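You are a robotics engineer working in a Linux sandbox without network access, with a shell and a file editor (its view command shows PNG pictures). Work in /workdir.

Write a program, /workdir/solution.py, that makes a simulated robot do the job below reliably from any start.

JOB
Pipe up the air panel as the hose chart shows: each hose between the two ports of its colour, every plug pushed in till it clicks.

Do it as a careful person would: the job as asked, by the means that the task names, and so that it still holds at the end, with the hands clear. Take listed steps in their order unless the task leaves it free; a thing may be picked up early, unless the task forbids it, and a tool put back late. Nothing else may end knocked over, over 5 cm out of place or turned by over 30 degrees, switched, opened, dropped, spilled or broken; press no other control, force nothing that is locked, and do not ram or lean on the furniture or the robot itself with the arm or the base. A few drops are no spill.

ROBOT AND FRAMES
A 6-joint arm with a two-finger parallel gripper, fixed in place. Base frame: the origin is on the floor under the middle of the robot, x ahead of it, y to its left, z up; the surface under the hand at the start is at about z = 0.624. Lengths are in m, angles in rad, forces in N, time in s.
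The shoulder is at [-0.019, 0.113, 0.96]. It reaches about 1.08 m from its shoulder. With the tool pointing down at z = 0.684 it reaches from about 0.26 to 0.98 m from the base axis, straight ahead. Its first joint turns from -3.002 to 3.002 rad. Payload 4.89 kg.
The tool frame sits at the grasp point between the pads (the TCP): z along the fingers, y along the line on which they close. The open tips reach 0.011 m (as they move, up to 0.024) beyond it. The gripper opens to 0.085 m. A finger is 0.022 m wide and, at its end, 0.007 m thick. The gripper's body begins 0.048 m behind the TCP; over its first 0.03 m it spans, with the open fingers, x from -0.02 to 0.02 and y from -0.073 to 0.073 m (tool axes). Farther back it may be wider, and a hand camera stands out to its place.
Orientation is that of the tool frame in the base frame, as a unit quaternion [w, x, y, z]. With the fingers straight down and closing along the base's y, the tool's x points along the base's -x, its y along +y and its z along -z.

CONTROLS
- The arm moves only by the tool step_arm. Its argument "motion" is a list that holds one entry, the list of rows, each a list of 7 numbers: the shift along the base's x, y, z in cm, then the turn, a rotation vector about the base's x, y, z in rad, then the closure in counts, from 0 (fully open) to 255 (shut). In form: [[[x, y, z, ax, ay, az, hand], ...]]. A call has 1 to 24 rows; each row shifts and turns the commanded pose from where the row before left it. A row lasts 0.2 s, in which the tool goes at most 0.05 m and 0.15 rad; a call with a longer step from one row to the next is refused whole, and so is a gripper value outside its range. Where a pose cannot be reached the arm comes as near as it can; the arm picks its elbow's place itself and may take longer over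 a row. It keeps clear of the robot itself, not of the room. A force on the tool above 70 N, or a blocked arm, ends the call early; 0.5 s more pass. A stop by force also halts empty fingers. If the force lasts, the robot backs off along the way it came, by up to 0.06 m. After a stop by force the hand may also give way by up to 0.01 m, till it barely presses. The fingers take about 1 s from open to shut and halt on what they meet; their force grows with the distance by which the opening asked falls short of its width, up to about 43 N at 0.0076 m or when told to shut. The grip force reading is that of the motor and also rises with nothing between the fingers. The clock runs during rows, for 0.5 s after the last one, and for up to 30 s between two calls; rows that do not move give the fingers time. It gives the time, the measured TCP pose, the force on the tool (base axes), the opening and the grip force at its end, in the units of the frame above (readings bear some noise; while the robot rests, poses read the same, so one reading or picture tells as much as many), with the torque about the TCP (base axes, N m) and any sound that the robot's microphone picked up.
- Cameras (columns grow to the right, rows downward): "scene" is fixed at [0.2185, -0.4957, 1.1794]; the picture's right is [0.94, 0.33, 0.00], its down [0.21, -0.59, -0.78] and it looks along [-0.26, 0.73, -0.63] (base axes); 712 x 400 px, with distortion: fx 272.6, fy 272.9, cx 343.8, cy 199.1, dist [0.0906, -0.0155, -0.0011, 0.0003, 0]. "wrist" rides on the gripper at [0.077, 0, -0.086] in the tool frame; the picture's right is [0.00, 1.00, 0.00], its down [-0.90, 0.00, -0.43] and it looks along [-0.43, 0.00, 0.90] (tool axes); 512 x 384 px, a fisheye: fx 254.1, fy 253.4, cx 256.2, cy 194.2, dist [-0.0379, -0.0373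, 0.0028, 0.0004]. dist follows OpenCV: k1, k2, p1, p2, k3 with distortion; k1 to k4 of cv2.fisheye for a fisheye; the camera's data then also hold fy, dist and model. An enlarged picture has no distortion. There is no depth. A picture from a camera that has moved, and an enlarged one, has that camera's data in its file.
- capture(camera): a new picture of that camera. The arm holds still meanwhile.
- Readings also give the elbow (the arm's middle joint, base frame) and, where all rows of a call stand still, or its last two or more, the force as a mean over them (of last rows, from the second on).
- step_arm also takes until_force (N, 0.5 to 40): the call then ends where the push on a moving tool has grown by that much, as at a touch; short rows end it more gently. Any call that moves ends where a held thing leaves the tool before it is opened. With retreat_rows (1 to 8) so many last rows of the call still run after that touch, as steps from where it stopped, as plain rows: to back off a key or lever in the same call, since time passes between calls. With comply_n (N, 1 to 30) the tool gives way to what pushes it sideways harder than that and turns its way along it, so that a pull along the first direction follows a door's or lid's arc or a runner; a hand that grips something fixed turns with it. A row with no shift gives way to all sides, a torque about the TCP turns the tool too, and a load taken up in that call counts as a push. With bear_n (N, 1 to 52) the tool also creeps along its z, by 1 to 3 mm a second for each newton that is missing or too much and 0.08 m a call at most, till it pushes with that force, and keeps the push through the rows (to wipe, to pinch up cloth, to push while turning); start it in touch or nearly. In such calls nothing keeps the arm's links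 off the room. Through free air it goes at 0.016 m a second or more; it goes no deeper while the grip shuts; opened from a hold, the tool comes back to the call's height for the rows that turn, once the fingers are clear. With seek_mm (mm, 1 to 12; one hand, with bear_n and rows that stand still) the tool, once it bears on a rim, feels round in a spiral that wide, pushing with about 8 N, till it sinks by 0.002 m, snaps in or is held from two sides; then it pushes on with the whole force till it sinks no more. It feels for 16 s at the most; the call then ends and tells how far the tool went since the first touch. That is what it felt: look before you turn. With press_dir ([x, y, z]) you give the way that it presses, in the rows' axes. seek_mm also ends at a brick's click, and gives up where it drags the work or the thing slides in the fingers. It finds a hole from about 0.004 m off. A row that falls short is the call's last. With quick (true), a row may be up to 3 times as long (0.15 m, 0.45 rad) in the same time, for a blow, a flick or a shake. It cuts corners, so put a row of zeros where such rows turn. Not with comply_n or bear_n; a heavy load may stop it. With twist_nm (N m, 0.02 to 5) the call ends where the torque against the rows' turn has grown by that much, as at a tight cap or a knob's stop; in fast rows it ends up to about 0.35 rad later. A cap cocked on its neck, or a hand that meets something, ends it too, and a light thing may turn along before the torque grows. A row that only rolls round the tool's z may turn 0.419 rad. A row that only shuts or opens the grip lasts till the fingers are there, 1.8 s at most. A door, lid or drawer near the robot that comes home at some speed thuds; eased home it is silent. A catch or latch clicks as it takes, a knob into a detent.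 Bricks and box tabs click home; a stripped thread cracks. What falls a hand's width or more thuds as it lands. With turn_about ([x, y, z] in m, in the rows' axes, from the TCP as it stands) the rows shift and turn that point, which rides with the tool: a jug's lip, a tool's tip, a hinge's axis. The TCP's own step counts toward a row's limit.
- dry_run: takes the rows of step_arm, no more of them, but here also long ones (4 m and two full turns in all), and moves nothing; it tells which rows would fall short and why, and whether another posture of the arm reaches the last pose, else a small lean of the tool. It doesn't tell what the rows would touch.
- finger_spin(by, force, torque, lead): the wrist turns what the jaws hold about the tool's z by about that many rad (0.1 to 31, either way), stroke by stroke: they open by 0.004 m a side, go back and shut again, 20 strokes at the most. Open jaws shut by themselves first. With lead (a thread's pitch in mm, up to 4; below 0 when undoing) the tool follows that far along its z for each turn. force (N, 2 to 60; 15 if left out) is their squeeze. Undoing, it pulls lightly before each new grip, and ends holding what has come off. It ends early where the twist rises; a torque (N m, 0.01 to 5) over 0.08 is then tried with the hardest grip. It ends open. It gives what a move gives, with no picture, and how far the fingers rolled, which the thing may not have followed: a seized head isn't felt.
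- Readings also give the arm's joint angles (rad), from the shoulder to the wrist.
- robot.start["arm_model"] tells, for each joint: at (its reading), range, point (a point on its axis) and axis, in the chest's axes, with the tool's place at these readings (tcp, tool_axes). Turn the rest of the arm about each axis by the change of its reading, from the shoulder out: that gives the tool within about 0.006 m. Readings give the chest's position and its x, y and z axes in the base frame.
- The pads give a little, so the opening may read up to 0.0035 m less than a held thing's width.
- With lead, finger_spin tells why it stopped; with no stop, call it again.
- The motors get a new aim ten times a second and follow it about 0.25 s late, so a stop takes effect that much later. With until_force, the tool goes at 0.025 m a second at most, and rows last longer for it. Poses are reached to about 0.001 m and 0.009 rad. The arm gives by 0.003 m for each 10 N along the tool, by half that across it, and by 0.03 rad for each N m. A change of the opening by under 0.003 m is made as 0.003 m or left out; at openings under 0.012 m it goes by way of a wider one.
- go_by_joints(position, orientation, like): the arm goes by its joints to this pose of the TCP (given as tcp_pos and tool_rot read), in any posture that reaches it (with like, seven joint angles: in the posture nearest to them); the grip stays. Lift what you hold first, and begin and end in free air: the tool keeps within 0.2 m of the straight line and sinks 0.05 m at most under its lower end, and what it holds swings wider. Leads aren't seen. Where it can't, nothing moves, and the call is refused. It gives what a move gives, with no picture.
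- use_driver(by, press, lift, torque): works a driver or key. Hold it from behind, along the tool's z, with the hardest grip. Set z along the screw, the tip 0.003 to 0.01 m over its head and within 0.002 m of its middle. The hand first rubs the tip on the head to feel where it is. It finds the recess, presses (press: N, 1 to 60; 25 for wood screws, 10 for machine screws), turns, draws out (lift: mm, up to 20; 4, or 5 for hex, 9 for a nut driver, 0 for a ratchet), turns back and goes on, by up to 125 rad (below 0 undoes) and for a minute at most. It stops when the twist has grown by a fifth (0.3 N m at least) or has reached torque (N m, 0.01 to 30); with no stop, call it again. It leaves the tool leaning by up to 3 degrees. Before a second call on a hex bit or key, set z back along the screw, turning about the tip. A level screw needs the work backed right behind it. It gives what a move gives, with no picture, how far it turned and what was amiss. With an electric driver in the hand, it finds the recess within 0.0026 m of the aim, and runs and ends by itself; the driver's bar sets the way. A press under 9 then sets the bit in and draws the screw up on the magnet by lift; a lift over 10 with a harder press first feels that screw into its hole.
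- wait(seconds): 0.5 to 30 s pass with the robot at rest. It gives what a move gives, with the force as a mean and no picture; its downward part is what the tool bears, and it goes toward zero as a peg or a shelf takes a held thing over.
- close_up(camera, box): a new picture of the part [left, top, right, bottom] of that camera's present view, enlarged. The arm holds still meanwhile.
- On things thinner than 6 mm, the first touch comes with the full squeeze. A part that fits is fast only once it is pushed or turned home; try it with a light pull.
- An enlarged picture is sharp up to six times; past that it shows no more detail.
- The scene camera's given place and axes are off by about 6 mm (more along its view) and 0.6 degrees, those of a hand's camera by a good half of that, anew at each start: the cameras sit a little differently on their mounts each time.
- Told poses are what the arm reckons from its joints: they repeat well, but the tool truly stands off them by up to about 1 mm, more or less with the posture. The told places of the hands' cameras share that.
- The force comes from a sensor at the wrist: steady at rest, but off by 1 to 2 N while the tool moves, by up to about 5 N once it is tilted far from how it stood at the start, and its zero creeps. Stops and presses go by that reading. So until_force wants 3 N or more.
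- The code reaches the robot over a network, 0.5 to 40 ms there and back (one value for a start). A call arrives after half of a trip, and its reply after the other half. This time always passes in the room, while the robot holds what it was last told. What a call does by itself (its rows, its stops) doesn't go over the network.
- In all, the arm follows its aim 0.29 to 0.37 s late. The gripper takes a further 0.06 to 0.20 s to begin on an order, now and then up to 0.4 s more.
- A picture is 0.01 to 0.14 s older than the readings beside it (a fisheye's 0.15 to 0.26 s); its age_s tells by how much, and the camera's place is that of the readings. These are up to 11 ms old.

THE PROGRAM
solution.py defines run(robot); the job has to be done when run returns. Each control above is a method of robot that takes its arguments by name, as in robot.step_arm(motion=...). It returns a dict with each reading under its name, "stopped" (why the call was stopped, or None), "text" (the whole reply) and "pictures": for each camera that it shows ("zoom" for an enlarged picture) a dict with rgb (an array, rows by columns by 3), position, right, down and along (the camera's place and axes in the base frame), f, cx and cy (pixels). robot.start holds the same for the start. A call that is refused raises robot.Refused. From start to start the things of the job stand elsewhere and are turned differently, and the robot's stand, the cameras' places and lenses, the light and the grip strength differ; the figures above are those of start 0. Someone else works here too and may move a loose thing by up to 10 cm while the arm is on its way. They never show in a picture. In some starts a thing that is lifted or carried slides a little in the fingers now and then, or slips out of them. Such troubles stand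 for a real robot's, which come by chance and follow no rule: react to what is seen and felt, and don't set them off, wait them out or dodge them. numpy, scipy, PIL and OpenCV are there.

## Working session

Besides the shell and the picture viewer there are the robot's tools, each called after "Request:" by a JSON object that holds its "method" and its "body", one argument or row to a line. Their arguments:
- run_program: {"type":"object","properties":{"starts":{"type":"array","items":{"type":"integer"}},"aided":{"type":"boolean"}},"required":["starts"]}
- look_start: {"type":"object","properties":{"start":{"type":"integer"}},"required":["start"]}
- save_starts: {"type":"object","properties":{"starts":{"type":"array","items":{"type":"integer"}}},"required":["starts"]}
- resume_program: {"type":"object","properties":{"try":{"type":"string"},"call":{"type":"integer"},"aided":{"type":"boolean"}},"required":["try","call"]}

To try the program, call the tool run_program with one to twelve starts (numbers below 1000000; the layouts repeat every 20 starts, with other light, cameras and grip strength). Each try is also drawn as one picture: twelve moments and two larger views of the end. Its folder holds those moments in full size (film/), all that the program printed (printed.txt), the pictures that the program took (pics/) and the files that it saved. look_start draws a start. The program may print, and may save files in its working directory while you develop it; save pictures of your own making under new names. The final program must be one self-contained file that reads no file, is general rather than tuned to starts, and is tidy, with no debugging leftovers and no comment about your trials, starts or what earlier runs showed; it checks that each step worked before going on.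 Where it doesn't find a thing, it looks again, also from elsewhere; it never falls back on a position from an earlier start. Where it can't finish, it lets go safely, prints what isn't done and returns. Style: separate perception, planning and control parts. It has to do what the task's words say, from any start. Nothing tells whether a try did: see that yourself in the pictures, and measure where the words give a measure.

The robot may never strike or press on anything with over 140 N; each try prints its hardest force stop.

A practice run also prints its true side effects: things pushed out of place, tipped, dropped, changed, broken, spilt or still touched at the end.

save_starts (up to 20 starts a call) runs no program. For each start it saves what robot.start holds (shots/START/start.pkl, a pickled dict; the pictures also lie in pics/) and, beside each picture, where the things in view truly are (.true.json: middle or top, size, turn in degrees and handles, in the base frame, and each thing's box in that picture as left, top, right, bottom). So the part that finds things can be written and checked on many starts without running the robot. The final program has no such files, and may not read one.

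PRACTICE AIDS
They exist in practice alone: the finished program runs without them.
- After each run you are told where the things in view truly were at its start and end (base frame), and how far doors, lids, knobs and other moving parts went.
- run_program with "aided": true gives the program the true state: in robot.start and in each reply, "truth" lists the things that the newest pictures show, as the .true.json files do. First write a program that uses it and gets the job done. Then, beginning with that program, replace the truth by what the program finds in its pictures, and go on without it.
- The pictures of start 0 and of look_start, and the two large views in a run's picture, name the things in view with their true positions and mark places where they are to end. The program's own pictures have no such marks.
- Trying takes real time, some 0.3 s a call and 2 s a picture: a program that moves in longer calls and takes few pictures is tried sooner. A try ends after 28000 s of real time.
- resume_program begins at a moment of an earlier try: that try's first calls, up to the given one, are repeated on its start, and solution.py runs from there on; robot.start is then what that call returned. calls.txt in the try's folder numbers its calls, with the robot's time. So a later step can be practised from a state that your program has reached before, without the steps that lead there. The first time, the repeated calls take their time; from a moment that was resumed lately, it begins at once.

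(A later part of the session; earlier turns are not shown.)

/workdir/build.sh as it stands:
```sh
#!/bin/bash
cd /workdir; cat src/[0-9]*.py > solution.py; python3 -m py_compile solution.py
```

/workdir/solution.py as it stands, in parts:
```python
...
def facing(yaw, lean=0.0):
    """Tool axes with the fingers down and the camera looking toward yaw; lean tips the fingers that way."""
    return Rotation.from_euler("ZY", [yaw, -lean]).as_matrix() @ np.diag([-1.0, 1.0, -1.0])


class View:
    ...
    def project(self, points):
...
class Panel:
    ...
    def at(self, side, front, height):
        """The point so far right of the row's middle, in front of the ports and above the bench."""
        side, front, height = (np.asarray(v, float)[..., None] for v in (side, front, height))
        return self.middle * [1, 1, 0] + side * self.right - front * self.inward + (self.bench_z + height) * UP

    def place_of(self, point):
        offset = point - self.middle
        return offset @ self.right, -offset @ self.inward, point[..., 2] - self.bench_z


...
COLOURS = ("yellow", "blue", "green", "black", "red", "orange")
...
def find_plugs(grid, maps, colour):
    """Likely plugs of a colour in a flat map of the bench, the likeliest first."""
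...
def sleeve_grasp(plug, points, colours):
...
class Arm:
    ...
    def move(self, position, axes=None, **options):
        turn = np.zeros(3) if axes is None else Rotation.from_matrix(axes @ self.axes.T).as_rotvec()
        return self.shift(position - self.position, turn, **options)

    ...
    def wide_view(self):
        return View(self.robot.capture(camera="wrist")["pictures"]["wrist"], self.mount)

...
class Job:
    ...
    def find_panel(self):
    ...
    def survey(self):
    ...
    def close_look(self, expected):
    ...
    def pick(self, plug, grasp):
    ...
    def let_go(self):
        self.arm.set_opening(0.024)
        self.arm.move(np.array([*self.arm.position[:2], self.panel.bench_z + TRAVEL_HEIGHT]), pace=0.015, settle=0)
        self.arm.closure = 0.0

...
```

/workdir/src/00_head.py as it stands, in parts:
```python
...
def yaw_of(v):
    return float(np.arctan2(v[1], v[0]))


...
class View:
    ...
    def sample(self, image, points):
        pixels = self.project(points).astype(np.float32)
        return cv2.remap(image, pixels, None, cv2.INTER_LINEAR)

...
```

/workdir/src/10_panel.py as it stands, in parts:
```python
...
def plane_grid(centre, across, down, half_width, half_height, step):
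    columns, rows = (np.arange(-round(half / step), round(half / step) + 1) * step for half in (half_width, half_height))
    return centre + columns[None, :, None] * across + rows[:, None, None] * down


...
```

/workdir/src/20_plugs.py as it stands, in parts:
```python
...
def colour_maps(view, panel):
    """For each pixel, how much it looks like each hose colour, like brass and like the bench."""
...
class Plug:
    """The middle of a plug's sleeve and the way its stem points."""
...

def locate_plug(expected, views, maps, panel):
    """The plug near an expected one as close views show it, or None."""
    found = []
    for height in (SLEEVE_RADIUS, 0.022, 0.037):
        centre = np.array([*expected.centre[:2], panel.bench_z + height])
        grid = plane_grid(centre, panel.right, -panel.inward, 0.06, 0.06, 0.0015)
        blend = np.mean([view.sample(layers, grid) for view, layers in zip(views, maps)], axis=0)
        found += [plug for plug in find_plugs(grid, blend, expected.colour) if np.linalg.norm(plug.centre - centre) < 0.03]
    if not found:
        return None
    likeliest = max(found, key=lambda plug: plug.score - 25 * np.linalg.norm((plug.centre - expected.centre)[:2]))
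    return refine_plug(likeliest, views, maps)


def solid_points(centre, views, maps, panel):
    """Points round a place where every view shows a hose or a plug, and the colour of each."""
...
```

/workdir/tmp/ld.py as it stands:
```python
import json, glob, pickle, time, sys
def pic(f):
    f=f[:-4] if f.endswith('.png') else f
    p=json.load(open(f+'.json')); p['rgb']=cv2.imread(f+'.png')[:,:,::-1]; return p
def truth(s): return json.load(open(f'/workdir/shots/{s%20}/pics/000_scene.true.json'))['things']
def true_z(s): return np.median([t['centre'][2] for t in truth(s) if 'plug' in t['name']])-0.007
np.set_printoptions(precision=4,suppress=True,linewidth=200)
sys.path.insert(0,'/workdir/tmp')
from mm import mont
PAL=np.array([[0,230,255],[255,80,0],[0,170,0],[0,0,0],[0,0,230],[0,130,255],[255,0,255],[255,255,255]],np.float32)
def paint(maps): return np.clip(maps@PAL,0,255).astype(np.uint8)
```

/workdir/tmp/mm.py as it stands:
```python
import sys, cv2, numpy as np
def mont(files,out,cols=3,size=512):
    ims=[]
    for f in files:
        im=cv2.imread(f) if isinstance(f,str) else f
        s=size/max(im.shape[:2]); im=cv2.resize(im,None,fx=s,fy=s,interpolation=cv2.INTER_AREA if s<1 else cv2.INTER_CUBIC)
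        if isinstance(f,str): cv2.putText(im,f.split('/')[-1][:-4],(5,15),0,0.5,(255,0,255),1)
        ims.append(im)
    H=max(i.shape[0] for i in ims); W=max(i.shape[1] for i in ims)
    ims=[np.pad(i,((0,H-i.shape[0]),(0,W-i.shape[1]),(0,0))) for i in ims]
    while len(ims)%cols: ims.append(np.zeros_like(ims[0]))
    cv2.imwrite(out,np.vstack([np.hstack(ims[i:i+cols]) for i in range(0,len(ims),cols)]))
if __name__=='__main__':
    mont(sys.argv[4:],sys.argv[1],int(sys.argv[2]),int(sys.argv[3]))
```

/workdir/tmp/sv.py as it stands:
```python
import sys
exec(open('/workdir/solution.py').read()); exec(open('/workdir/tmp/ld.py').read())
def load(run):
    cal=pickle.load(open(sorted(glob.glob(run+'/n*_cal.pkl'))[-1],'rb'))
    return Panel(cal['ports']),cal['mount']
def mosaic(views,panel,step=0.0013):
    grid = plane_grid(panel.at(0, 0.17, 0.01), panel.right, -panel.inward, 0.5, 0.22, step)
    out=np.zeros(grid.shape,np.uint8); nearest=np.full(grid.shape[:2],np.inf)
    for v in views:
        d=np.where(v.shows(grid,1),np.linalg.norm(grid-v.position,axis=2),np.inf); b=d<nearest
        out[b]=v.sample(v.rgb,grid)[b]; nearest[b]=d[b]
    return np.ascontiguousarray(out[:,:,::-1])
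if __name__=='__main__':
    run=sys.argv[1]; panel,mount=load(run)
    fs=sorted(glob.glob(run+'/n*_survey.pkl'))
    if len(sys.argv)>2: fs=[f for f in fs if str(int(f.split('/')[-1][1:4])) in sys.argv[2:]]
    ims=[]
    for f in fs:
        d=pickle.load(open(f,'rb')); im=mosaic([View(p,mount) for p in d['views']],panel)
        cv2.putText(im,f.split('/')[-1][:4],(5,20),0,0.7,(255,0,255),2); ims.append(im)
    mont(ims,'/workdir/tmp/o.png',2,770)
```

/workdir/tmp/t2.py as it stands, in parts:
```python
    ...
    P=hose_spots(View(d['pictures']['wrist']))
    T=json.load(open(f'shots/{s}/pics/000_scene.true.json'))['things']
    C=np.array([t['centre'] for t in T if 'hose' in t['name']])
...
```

View /workdir/tmp/o.png

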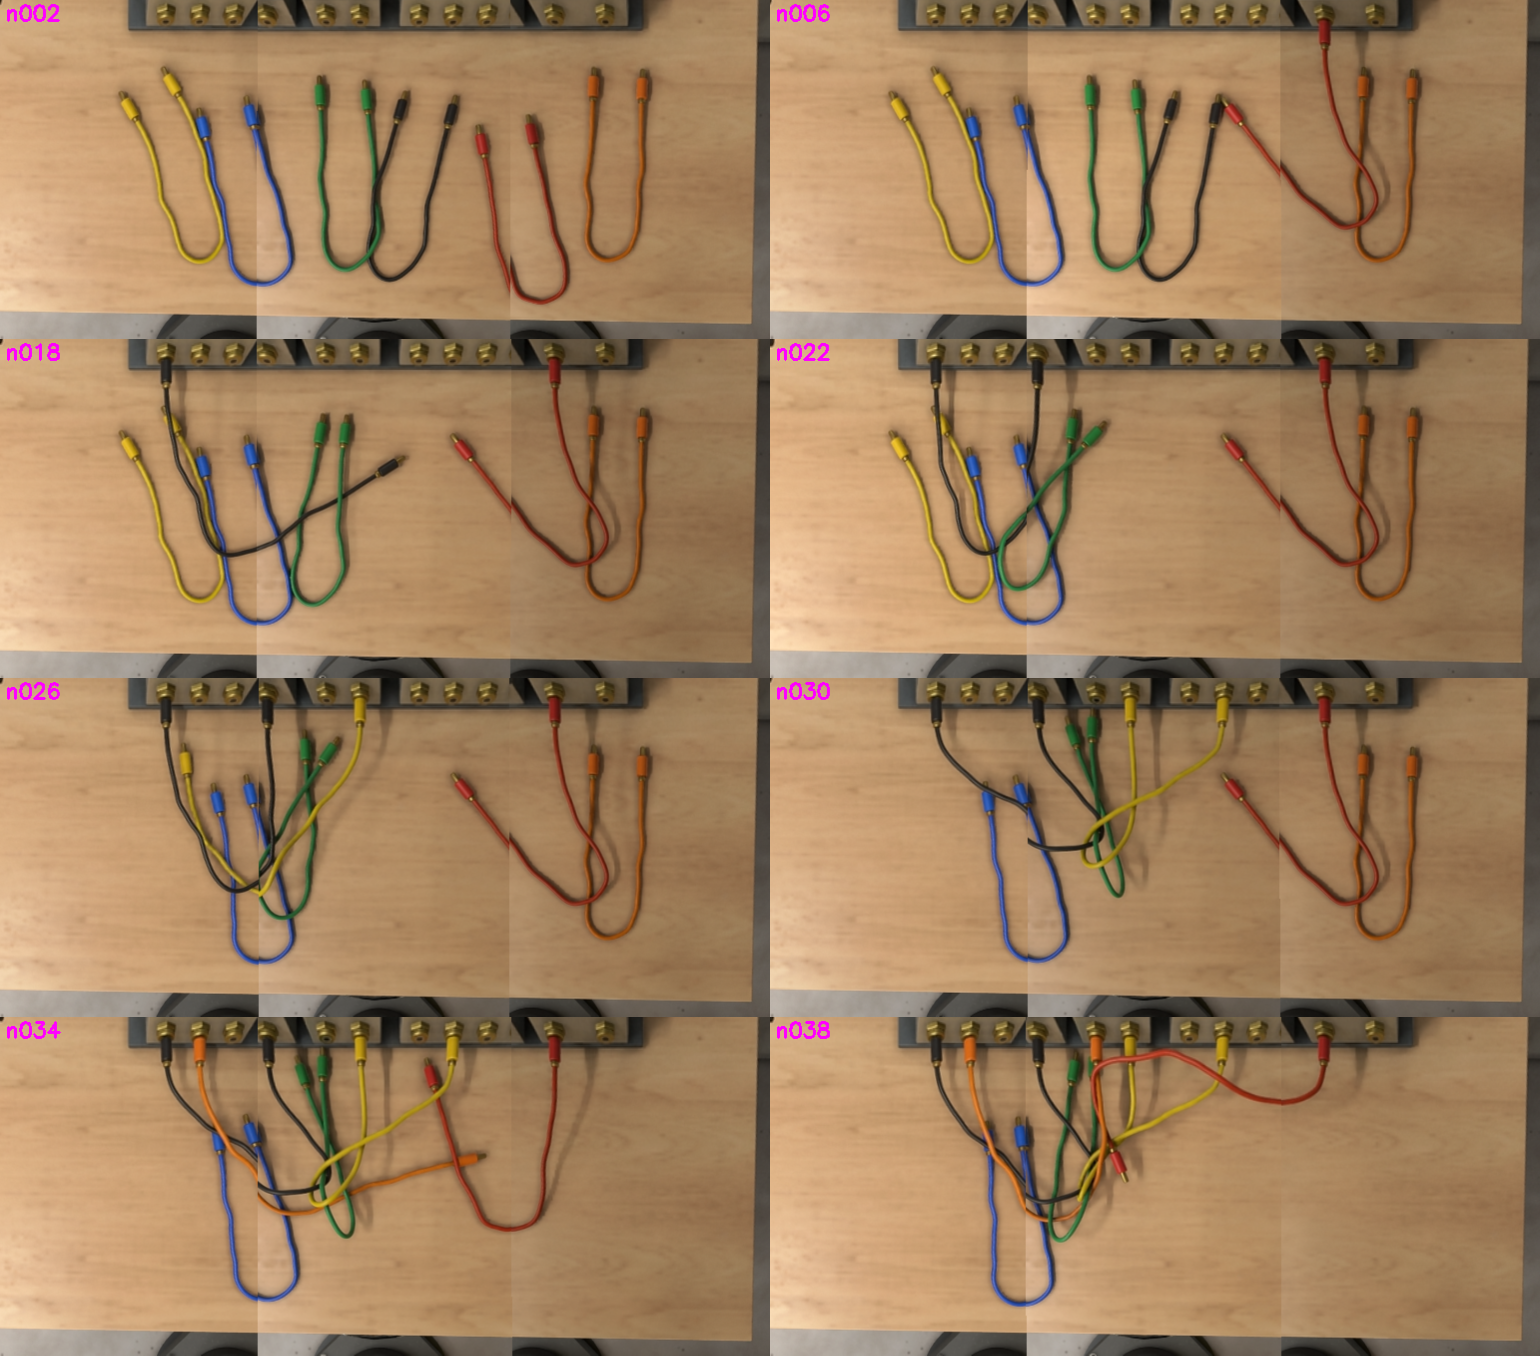

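View /workdir/runs/009_start0/pics/028_zoom.png

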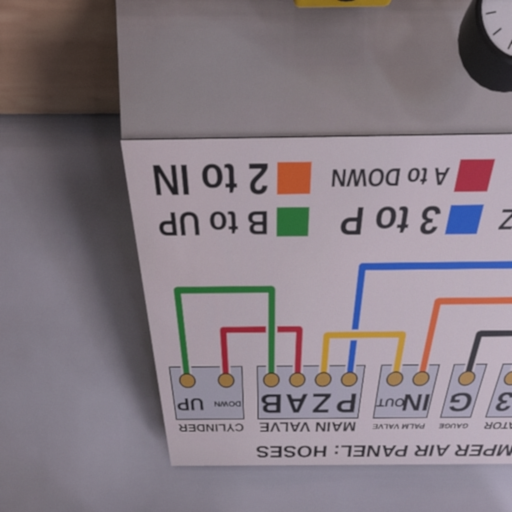

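```bash
cd /workdir && cat > tmp/exp_hang.py <<'EOF'


def run(robot):
    job = Job(robot); arm = job.arm
    job.find_panel(); panel = job.panel
    for colour, which in ((3, 0), (0, 1), (4, 1)):
        grid, maps = job.survey()
        plugs = sorted(find_plugs(grid, maps, colour)[:2], key=lambda p: panel.place_of(p.centre)[0])
        plug, solids = job.close_look(plugs[which])
        grasp = sleeve_grasp(plug, *solids)
        print(COLOURS[colour], grasp.cost)
        job.pick(plug, grasp)
        side, front, _ = panel.place_of(arm.position)
        def log():
            r = robot.capture(camera='scene'); T = r['truth']
            T = [t for t in (T['things'] if isinstance(T, dict) else T) if t['name'].startswith(COLOURS[colour])]
            here = np.array(panel.place_of(arm.position))
            print(np.round(here, 3), arm.force, [(t['name'][-4:], np.round(np.array(panel.place_of(np.array(t['centre']))) - here * [1, 1, 0], 3).tolist(), t.get('tilt')) for t in T])
        for h in (0.1, 0.2, 0.3, 0.35, 0.4, 0.45, 0.5, 0.55):
            arm.move(panel.at(side, 0.10, h), facing(panel.yaw), pace=0.02)
            log()
        arm.wide_view()
        arm.move(panel.at(0.42 if colour == 0 else -0.42 if colour == 3 else 0.05, 0.10, 0.55), facing(panel.yaw), pace=0.02)
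        log(); log(); log(); arm.wide_view()
        side = panel.place_of(arm.position)[0]
        for h in (0.5, 0.45, 0.4, 0.35, 0.3, 0.2, 0.1, 0.03):
            arm.move(panel.at(side, 0.10, h), facing(panel.yaw), pace=0.02)
            log()
        job.let_go()
    job.survey()
EOF
cat src/[0-9]*.py tmp/exp_hang.py > solution.py
```

```text
(no output)
```

Request:
{"method": "run_program", "body": {
  "starts": [3],
  "aided": true
}}

```text
start 3: the program ran to its end; ended at 231 s after 200 calls; force stops 0; side effects: none; picture: runs/010_start3/film.png
truly, at the start (base frame, m): yellow hose middle [0.201, 0.594, 0.621]; yellow plug middle [0.213, 0.726, 0.624], turned -11.0 degrees; yellow plug middle [0.276, 0.714, 0.624], turned -11.0 degrees; blue hose middle [0.24, 0.511, 0.621]; blue plug middle [0.271, 0.644, 0.624], turned -27.0 degrees; blue plug middle [0.328, 0.615, 0.624], turned -27.0 degrees; green hose middle [0.352, 0.45, 0.623]; green plug middle [0.413, 0.576, 0.624], turned -39.0 degrees; green plug middle [0.455, 0.532, 0.624], turned -35.0 degrees; black hose middle [0.396, 0.39, 0.623]; black plug middle [0.482, 0.491, 0.625], turned -57.0 degrees; black plug middle [0.528, 0.443, 0.624], turned -56.0 degrees; red hose middle [0.494, 0.258, 0.621]; red plug middle [0.531, 0.389, 0.624], turned -29.0 degrees; red plug middle [0.587, 0.358, 0.624], turned -29.0 degrees; orange hose middle [0.621, 0.232, 0.621]
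truly, at the end (base frame, m): yellow hose middle [0.665, 0.143, 0.621]; yellow plug middle [0.72, 0.265, 0.624], turned -28.0 degrees; yellow plug middle [0.778, 0.226, 0.624], turned -34.0 degrees; blue hose middle [0.24, 0.511, 0.621]; blue plug middle [0.271, 0.644, 0.624], turned -27.0 degrees; blue plug middle [0.328, 0.615, 0.624], turned -27.0 degrees; green hose middle [0.433, 0.433, 0.621]; green plug middle [0.416, 0.57, 0.624], turned -5.0 degrees; green plug middle [0.479, 0.561, 0.624], turned -6.0 degrees; black hose middle [0.042, 0.675, 0.621]; black plug middle [0.148, 0.775, 0.624], turned -58.0 degrees; black plug middle [0.182, 0.677, 0.624], turned -73.0 degrees; red hose middle [0.39, 0.373, 0.624]; red plug middle [0.38, 0.519, 0.624], turned -8.0 degrees; red plug middle [0.498, 0.47, 0.625], turned -35.0 degrees; orange hose middle [0.621, 0.232, 0.621]
0.104, -0.005, 0.012], 59), ('plug', [0.001, -0.008, 0.281], 90)]
[0.19 0.1  0.35] [0.18 0.12 0.12] [('hose', [-0.0, 0.116, 0.194], None), ('plug', [-0.083, 0.065, 0.016], 38), ('plug', [0.0, -0.008, 0.332], 90)]
[0.19 0.1  0.4 ] [-0.21 -0.1  -0.34] [('hose', [0.006, 0.111, 0.227], None), ('plug', [-0.058, 0.094, 0.019], 21), ('plug', [-0.0, -0.008, 0.381], 90)]
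[0.19  0.099 0.45 ] [-0.56  0.2  -0.57] [('hose', [0.004, 0.102, 0.264], None), ('plug', [-0.054, 0.098, 0.045], 15), ('plug', [0.0, -0.007, 0.432], 90)]
[0.19  0.101 0.5  ] [-0.58 -0.43 -0.68] [('hose', [0.016, 0.102, 0.313], None), ('plug', [-0.026, 0.102, 0.089], 10), ('plug', [-0.0, -0.008, 0.481], 91)]
[0.19 0.1  0.55] [ 0.03 -0.02 -0.1 ] [('hose', [0.011, 0.102, 0.364], None), ('plug', [-0.037, 0.105, 0.141], 12), ('plug', [0.0, -0.008, 0.531], 90)]
[0.05  0.101 0.55 ] [-0.06  0.03 -0.33] [('hose', [0.008, 0.101, 0.363], None), ('plug', [-0.045, 0.099, 0.141], 13), ('plug', [0.0, -0.008, 0.531], 90)]
[0.05  0.101 0.55 ] [-0.06  0.03 -0.33] [('hose', [0.008, 0.101, 0.363], None), ('plug', [-0.042, 0.098, 0.141], 12), ('plug', [0.0, -0.008, 0.531], 90)]
[0.05  0.101 0.55 ] [-0.06  0.03 -0.33] [('hose', [0.01, 0.101, 0.363], None), ('plug', [-0.039, 0.097, 0.14], 12), ('plug', [0.0, -0.008, 0.531], 90)]
[0.05  0.099 0.5  ] [ 0.44  0.48 -0.71] [('hose', [0.01, 0.104, 0.314], None), ('plug', [-0.04, 0.112, 0.091], 11), ('plug', [0.0, -0.008, 0.482], 90)]
[0.05 0.1  0.45] [ 0.49 -0.34 -0.19] [('hose', [0.01, 0.102, 0.263], None), ('plug', [-0.042, 0.101, 0.041], 12), ('plug', [0.0, -0.008, 0.432], 90)]
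[0.05 0.1  0.4 ] [ 0.24  0.1  -0.39] [('hose', [0.016, 0.115, 0.229], None), ('plug', [-0.04, 0.106, 0.019], 18), ('plug', [0.0, -0.008, 0.381], 90)]
[0.05  0.101 0.35 ] [-0.25  0.11 -0.13] [('hose', [0.009, 0.132, 0.206], None), ('plug', [-0.054, 0.101, 0.018], 28), ('plug', [0.001, -0.008, 0.331], 90)]
[0.05 0.1  0.3 ] [0.   0.12 0.14] [('hose', [0.0, 0.126, 0.163], None), ('plug', [-0.094, 0.065, 0.014], 51), ('plug', [0.0, -0.008, 0.282], 90)]
[0.05 0.1  0.2 ] [-0.15 -0.28 -0.26] [('hose', [-0.01, 0.12, 0.082], None), ('plug', [-0.13, 0.035, 0.007], 80), ('plug', [0.0, -0.008, 0.182], 90)]
[0.051 0.1   0.1  ] [0.27 0.35 0.32] [('hose', [-0.015, 0.13, 0.027], None), ('plug', [-0.127, 0.033, 0.006], 90), ('plug', [0.0, -0.008, 0.082], 90)]
[0.05 0.1  0.03] [-0.09  0.35  0.2 ] [('hose', [-0.02, 0.136, 0.006], None), ('plug', [-0.124, 0.032, 0.006], 90), ('plug', [-0.0, -0.008, 0.012], 90)]
survey 8
```

```bash
cd /workdir && python3 tmp/sv.py runs/010_start3; grep -v "^row\|^fit" runs/010_start3/printed.txt | sed "s/('hose', //; s/None), ('plug',//; s/, ('plug', \[-\?0.00\?[0-9]\?, -0.00[0-9], 0.[0-9]*\], [89][0-9])//" | cut -c1-130 | head -56; ls runs/010_start3/pics | grep -v json | tr '\n' ' '
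```

```text
survey 2
   look 3
black 0.0
      stop stopped in row 17: the force on the tool changed by as much as was asked; the commanded po 49.5 [ 0.4 -0.3  0.6]
   touch at [ 0.5  0.3 -1.9] height 23.6 w 0.0265
   shut 0.0136 height 24.9 [-0.08  0.12  0.03]
[0.019 0.1   0.1  ] [-0.11 -0.03 -0.7 ] [[0.012, 0.12, 0.025],  [0.0, -0.009, 0.082], 86), ('plug', [0.069, -0.006, 0.006], 90)]
[0.019 0.1   0.2  ] [ 0.37 -0.14 -0.69] [[0.005, 0.091, 0.066],  [-0.0, -0.009, 0.182], 87), ('plug', [0.103, -0.026, 0.006], 90)]
[0.019 0.1   0.3  ] [ 0.19  0.33 -0.9 ] [[0.008, 0.081, 0.135],  [0.001, -0.009, 0.282], 86), ('plug', [0.106, -0.026, 0.008], 72)
[0.019 0.101 0.35 ] [ 0.02  0.64 -0.8 ] [[0.005, 0.074, 0.171],  [0.0, -0.008, 0.332], 86), ('plug', [0.103, -0.015, 0.012], 59)]
[0.019 0.1   0.399] [ 0.11  0.05 -1.1 ] [[-0.007, 0.112, 0.229],  [0.001, -0.009, 0.381], 86), ('plug', [0.05, 0.088, 0.019], 20)]
[0.019 0.1   0.45 ] [ 0.1   0.25 -0.89] [[-0.006, 0.102, 0.266],  [-0.0, -0.009, 0.432], 87), ('plug', [0.047, 0.094, 0.044], 14)]
[0.019 0.1   0.5  ] [-0.05  0.11 -0.87] [[-0.012, 0.104, 0.317],  [0.001, -0.009, 0.482], 86), ('plug', [0.031, 0.104, 0.091], 11)
[0.019 0.1   0.55 ] [-0.05  0.2  -0.47] [[-0.012, 0.104, 0.366],  [-0.0, -0.009, 0.532], 87), ('plug', [0.033, 0.103, 0.141], 11)]
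[-0.419  0.099  0.55 ] [ 0.11  0.37 -0.32] [[-0.002, 0.105, 0.366],  [-0.0, -0.009, 0.532], 87), ('plug', [0.056, 0.104, 0.144], 1
[-0.419  0.099  0.55 ] [ 0.11  0.37 -0.32] [[-0.002, 0.104, 0.366],  [-0.0, -0.009, 0.532], 87), ('plug', [0.058, 0.104, 0.145], 1
[-0.419  0.099  0.55 ] [ 0.11  0.37 -0.32] [[-0.002, 0.104, 0.366],  [-0.0, -0.009, 0.532], 87), ('plug', [0.059, 0.102, 0.145], 1
[-0.419  0.1    0.5  ] [ 0.25  0.33 -0.48] [[-0.015, 0.103, 0.315],  [0.0, -0.009, 0.482], 87), ('plug', [0.024, 0.106, 0.088], 9)
[-0.419  0.099  0.45 ] [ 0.06  0.38 -0.59] [[-0.007, 0.105, 0.266],  [0.0, -0.009, 0.432], 86), ('plug', [0.044, 0.109, 0.042], 12
[-0.419  0.1    0.4  ] [-0.06  0.58 -0.68] [[-0.014, 0.116, 0.232],  [0.001, -0.009, 0.382], 87), ('plug', [0.035, 0.103, 0.019], 
[-0.42   0.099  0.35 ] [ 0.17  0.44 -0.91] [[-0.007, 0.132, 0.209],  [0.0, -0.009, 0.332], 86), ('plug', [0.049, 0.098, 0.018], 27
[-0.419  0.1    0.3  ] [ 0.09  0.33 -0.52] [[-0.003, 0.134, 0.175],  [0.0, -0.009, 0.281], 86), ('plug', [0.072, 0.074, 0.015], 45
[-0.419  0.1    0.201] [ 0.03 -0.09 -0.44] [[-0.004, 0.131, 0.098],  [-0.0, -0.009, 0.182], 87), ('plug', [0.097, 0.047, 0.008], 7
[-0.419  0.1    0.099] [ 0.37  0.04 -0.01] [[-0.01, 0.132, 0.031],  [0.001, -0.009, 0.081], 87), ('plug', [0.095, 0.045, 0.006], 9
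[-0.419  0.1    0.03 ] [ 0.09  0.44 -0.31] [[-0.008, 0.137, 0.005],  [0.0, -0.008, 0.012], 86), ('plug', [0.093, 0.043, 0.006], 90
survey 4
   look 5
yellow 0.0
      stop stopped in row 17: the force on the tool changed by as much as was asked; the commanded po 115.1 [-0.1  0.5  0.2]
   touch at [ 0.3 -0.3 -1.2] height 23.7 w 0.0265
   shut 0.0136 height 25.0 [ 0.19  0.43 -0.3 ]
[-0.276  0.1    0.1  ] [ 0.51  0.34 -0.3 ] [[-0.012, 0.124, 0.027],  [-0.042, -0.004, 0.006], 90)]
[-0.276  0.1    0.2  ] [ 0.02  0.34 -0.65] [[-0.027, 0.103, 0.081],  [-0.037, -0.034, 0.008], 74)]
[-0.277  0.099  0.3  ] [-0.1   0.52 -0.61] [[-0.02, 0.096, 0.151],  [-0.044, -0.027, 0.014], 52)]
[-0.277  0.1    0.35 ] [-0.44  0.28 -0.72] [[-0.018, 0.112, 0.195],  [-0.076, 0.039, 0.018], 31)]
[-0.276  0.1    0.4  ] [-0.17  0.37 -0.85] [[-0.013, 0.104, 0.224],  [-0.072, 0.063, 0.019], 17)]
[-0.276  0.101  0.45 ] [-0.16  0.04 -0.82] [[0.001, 0.104, 0.263],  [-0.04, 0.096, 0.038], 3)]
[-0.276  0.1    0.5  ] [-0.38  0.22 -1.18] [[-0.007, 0.1, 0.312],  [-0.055, 0.083, 0.09], 6)]
[-0.276  0.1    0.55 ] [ 0.21  0.24 -1.04] [[0.002, 0.104, 0.362],  [-0.035, 0.103, 0.136], 1)]
[0.42  0.101 0.55 ] [-0.06 -0.01 -0.54] [[-0.01, 0.101, 0.362],  [-0.065, 0.088, 0.141], 7)]
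[0.42  0.101 0.55 ] [-0.06 -0.01 -0.54] [[-0.01, 0.101, 0.362],  [-0.063, 0.087, 0.141], 7)]
[0.42  0.101 0.55 ] [-0.06 -0.01 -0.54] [[-0.009, 0.1, 0.362],  [-0.062, 0.086, 0.14], 6)]
[0.42 0.1  0.5 ] [-0.14  0.18 -0.84] [[0.001, 0.104, 0.311],  [-0.039, 0.102, 0.085], 2)]
[0.42 0.1  0.45] [ 0.25  0.07 -1.03] [[-0.007, 0.101, 0.261],  [-0.056, 0.092, 0.038], 5)]
[0.421 0.1   0.4  ] [ 0.18  0.37 -0.82] [[-0.004, 0.114, 0.229],  [-0.057, 0.093, 0.019], 10)]
[0.42 0.1  0.35] [ 0.01  0.25 -0.18] [[-0.009, 0.131, 0.206],  [-0.059, 0.09, 0.019], 19)]
[0.421 0.1   0.3  ] [ 0.18  0.52 -0.49] [[-0.013, 0.135, 0.174],  [-0.075, 0.068, 0.017], 36)]
[0.419 0.1   0.2  ] [ 0.05  0.04 -0.2 ] [[-0.021, 0.119, 0.086],  [-0.075, -0.003, 0.008], 75)]
[0.421 0.1   0.1  ] [ 0.22 -0.47 -0.4 ] [[-0.026, 0.124, 0.027],  [-0.073, -0.003, 0.006], 90)]
[0.421 0.1   0.03 ] [ 0.27  0.1  -0.5 ] [[-0.034, 0.129, 0.004],  [-0.071, 0.0, 0.006], 90)]
survey 6
   look 7
red 0.0
      stop stopped in row 17: the force on the tool changed by as much as was asked; the commanded po 183.7 [0.1 0.3 0.6]
   touch at [ 0.2  0.  -1.4] height 23.6 w 0.026
   shut 0.0136 height 24.8 [ 0.3  -0.47 -0.15]
000_scene.png 000_wrist.png 002_wrist.png 004_zoom.png 007_zoom.png 009_zoom.png 011_zoom.png 014_zoom.png 016_zoom.png 018_zoom.png 021_zoom.png 023_zoom.png 025_zoom.png 028_zoom.png 030_zoom.png 033_zoom.png 035_zoom.png 038_zoom.png 040_zoom.png 049_scene.png 051_scene.png 053_scene.png 055_scene.png 057_scene.png 059_scene.png 061_scene.png 063_scene.png 064_wrist.png 067_scene.png 068_scene.png 069_scene.png 070_wrist.png 072_scene.png 074_scene.png 076_scene.png 078_scene.png 080_scene.png 082_scene.png 084_scene.png 086_scene.png 091_zoom.png 093_zoom.png 096_zoom.png 098_zoom.png 101_zoom.png 103_zoom.png 111_scene.png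 113_scene.png 115_scene.png 117_scene.png 119_scene.png 121_scene.png 123_scene.png 125_scene.png 126_wrist.png 130_scene.png 131_scene.png 132_scene.png 133_wrist.png 135_scene.png 137_scene.png 139_scene.png 141_scene.png 143_scene.png 145_scene.png 147_scene.png 149_scene.png 153_zoom.png 155_zoom.png 158_zoom.png 160_zoom.png 162_zoom.png 164_zoom.png 173_scene.png 175_scene.png 177_scene.png 179_scene.png 181_scene.png 183_scene.png 185_scene.png 187_scene.png 188_wrist.png 190_scene.png 191_scene.png 192_scene.png 193_wrist.png 195_scene.png 197_scene.png 199_scene.png 201_scene.png 203_scene.png 205_scene.png 207_scene.png 209_scene.png 213_zoom.png 215_zoom.png 218_zoom.png 
```

View /workdir/tmp/o.png

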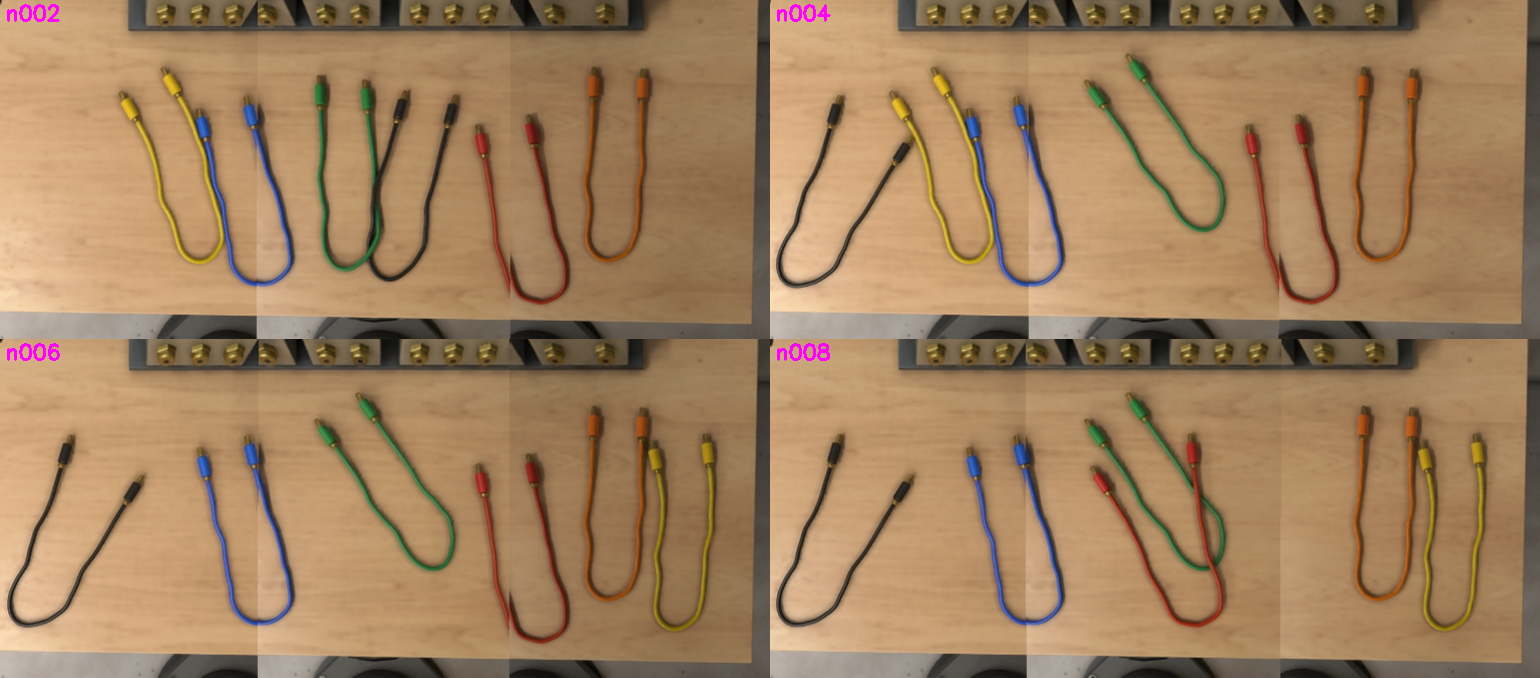

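```bash
cd /workdir && ./build.sh && cat > tmp/h1.py <<'EOF'
exec(open('/workdir/tmp/sv.py').read().split("if __name__")[0])
run=sys.argv[1]; panel,mount=load(run)
ims=[]
for f in sorted(glob.glob(run+'/n*_held.pkl')):
    d=pickle.load(open(f,'rb')); v=View(d['views'][0],mount); t=d['truth']
    if t: print(f[-13:-9],COLOURS[d['colour']],np.round(d['held']*1000,1),np.round(((t['centre']-d['position'])@d['axes']+[0.0065,0,0])*1000,1),t['tilt'],round((np.degrees(yaw_of(-d['axes'][:,0]))-t['yaw'])%180-90,1))
    ims.append(np.ascontiguousarray(v.rgb[:,:,::-1]))
print(t, d['views'][0].keys(), v.rgb.shape, v.focal)
mont(ims[:12],'tmp/o.png',4,400)
EOF
python3 tmp/h1.py runs/009_start3
```

```text
n004 red [-3.   0.  17.5] [-2.6  0.6 18.7] 90 0.3
n005 red [-3.   0.  17.5] [-3.   0.1 18.7] 90 0.0
n016 black [-2.  -0.  17.6] [-1.  -0.2 18. ] 87 -0.3
n017 black [-2.  -0.  17.6] [-2.1 -0.4 18.1] 87 -0.1
n020 black [-1.2 -0.  18.4] [-0.7 -0.8 19. ] 90 0.3
n021 black [-1.2 -0.  18.4] [-0.5 -0.1 18.6] 90 0.0
n024 yellow [-2.5  0.  17.3] [-2.1  0.2 18.4] 90 0.2
n025 yellow [-2.5  0.  17.3] [-2.5  0.1 18.2] 90 0.2
n028 yellow [-2.6 -0.  16.8] [-2.8 -0.5 17.4] 94 0.7
n029 yellow [-2.6 -0.  16.8] [-2.5  0.2 17.5] 94 1.0
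None dict_keys(['position', 'right', 'down', 'along', 'f', 'cx', 'cy', 'age_s', 'rgb']) (512, 512, 3) [715.3 715.3]
```

View /workdir/tmp/o.png

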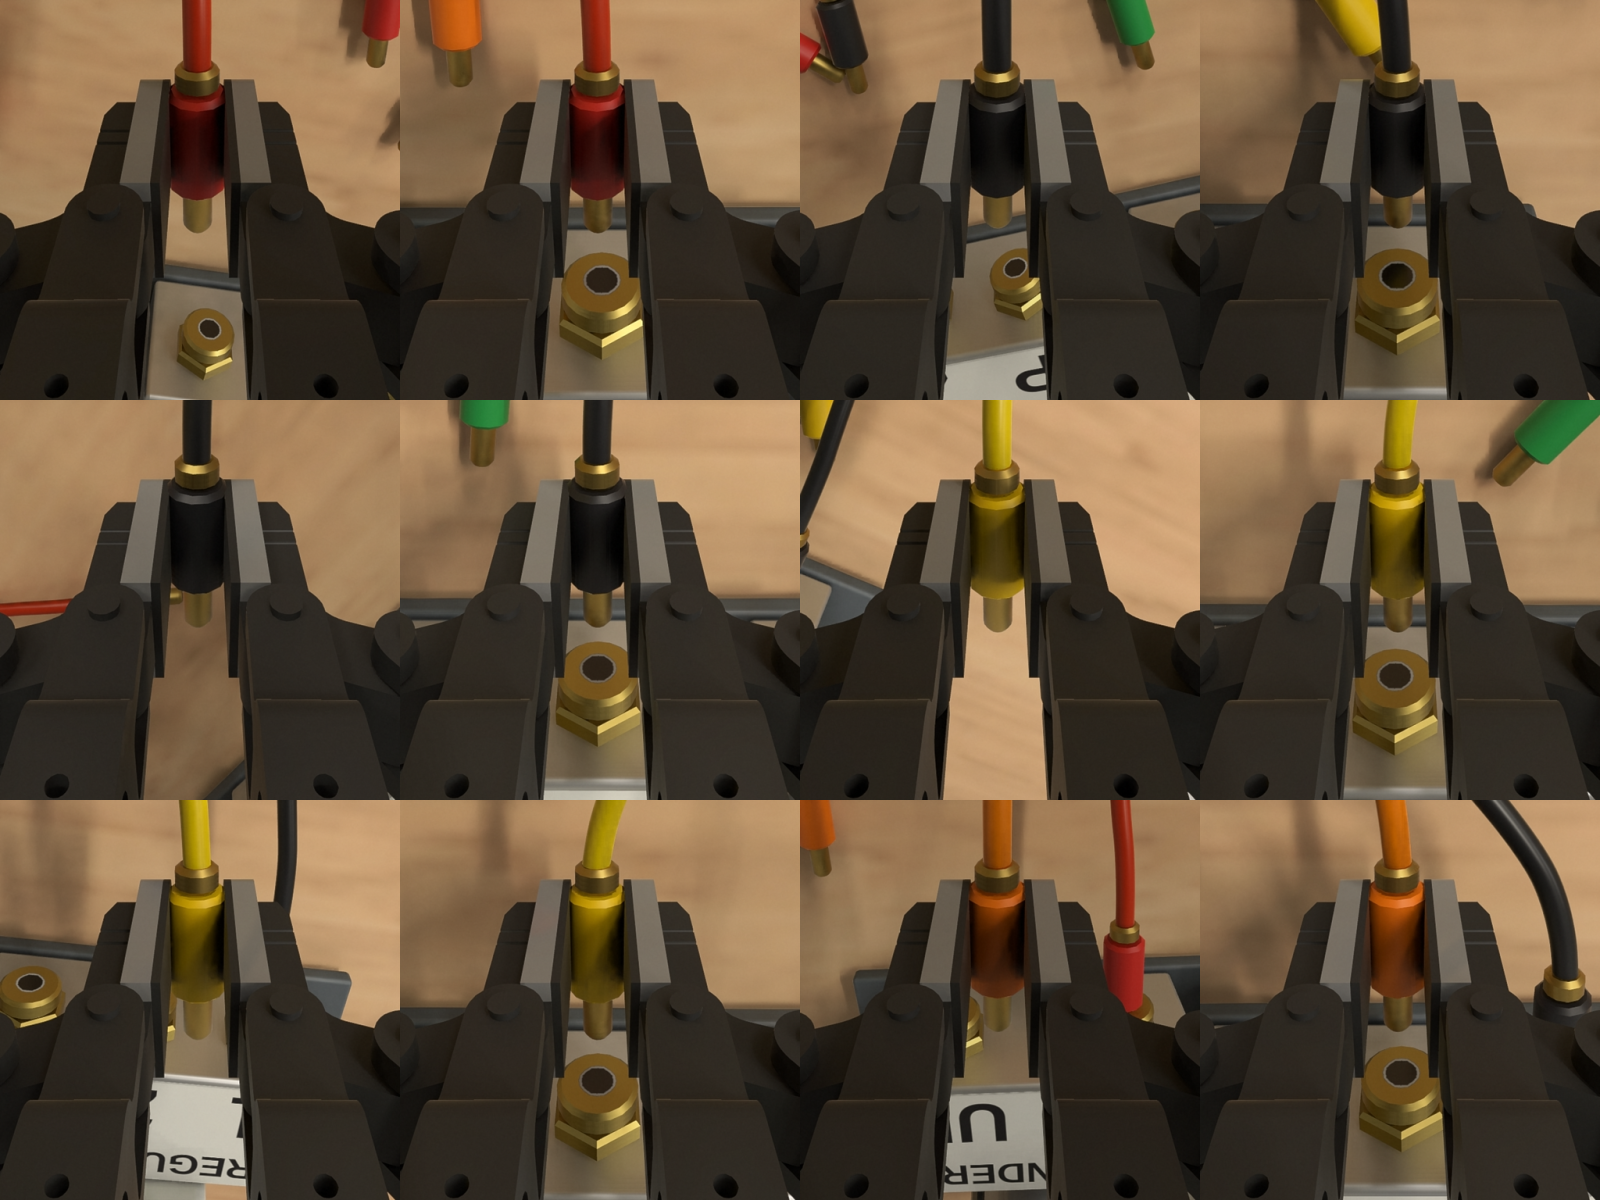

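```bash
cd /workdir && cat > tmp/l1.py <<'EOF'
exec(open('/workdir/solution.py').read()); exec(open('/workdir/tmp/ld.py').read())
ims=[]
names=set()
for s in range(20):
    p=pic(f'shots/{s}/pics/000_scene'); T=truth(s)
    names|={t['name'] for t in T}
    c=np.mean([t['centre'] for t in T if 'plug' in t['name']],0)+[0,0,0.3]
    u=View(p).project(c).astype(int)
    im=np.pad(p['rgb'][:,:,::-1],((200,200),(200,200),(0,0)))[u[1]+200-130:u[1]+200+130,u[0]+200-180:u[0]+200+180].copy()
    cv2.putText(im,str(s),(5,20),0,0.7,(255,0,255),2); ims.append(im)
print(names)
mont(ims,'tmp/o.png',5,320)
EOF
python3 tmp/l1.py
```

```text
{'yellow plug', 'red hose', 'green plug', 'black hose', 'yellow hose', 'blue hose', 'green hose', 'red plug', 'orange hose', 'blue plug', 'black plug'}
```

View /workdir/tmp/o.png

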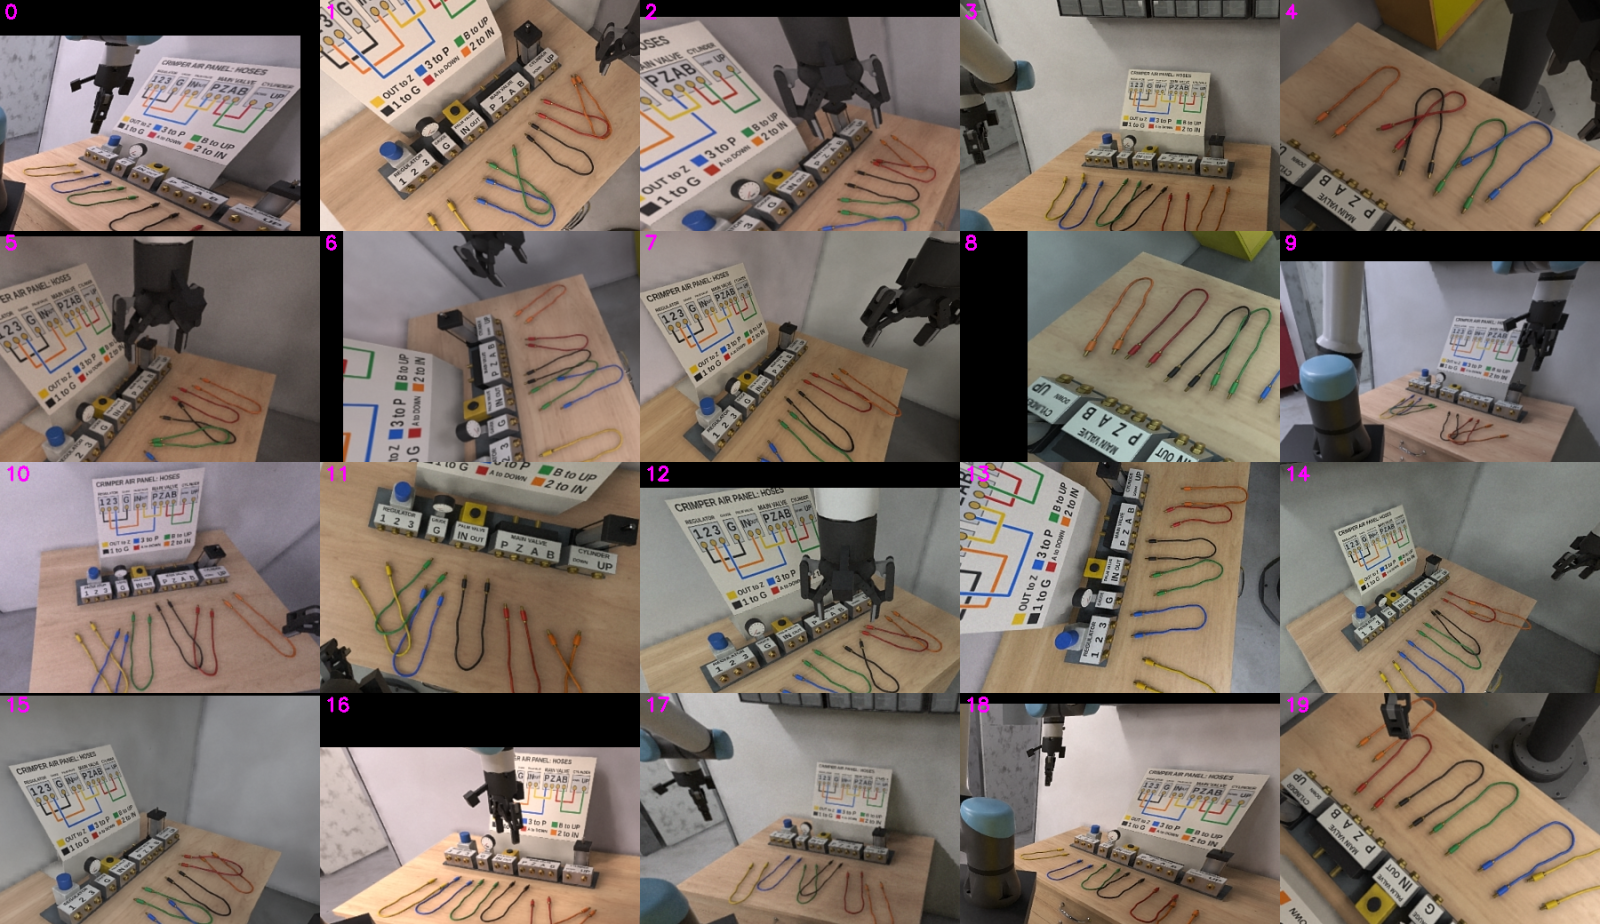

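```bash
cd /workdir && cat > tmp/lk.py <<'EOF'
exec(open('/workdir/tmp/sv.py').read().split("if __name__")[0])
def show(run,n):
    panel,mount=load(run)
    d=pickle.load(open(run+'/n%03d_look.pkl'%int(n),'rb')); views=[View(p,mount) for p in d['views']]
    exp=Plug(**d['expected']); maps=[colour_maps(v,panel) for v in views]
    plug=locate_plug(exp,views,maps,panel) or exp
    pts,cols=solid_points(exp.centre,views,maps,panel); g=sleeve_grasp(plug,pts,cols)
    grid=plane_grid(plug.centre,panel.right,-panel.inward,0.06,0.06,0.0004)
    px=lambda P:np.rint(np.stack([(P-plug.centre)@panel.right,-(P-plug.centre)@panel.inward],-1)/0.0004+150).astype(int)
    ims=[np.ascontiguousarray(v.sample(v.rgb,grid)[:,:,::-1]) for v in views[:3]]
    ims.append(paint(views[1].sample(maps[1],grid)))
    im=np.full(grid.shape,255,np.uint8)
    for p,c in zip(px(pts),cols): cv2.circle(im,tuple(map(int,p)),1,tuple(map(int,PAL[c])),-1)
    for s in (1,-1):
        q=[g.point+a*plug.axis+(g.sideways+s*(g.opening/2+b))*plug.across for a,b in ((-.011,0),(.011,0),(.011,.007),(-.011,.007))]
        cv2.polylines(im,[px(np.array(q))],True,(128,128,0),1)
    cv2.putText(im,'%s %s c%.0f s%.2f'%(run[-7:],n,g.cost,plug.score),(5,15),0,0.5,(255,0,255),1)
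    return ims+[im]
if __name__=='__main__':
    ims=[]
    for a in sys.argv[1:]:
        if '/' in a: run=a
        else: ims+=show(run,a)
    mont(ims,'tmp/o.png',5,301)
EOF
python3 tmp/lk.py runs/009_start3 7 13 45 39
```

```text
(no output)
```

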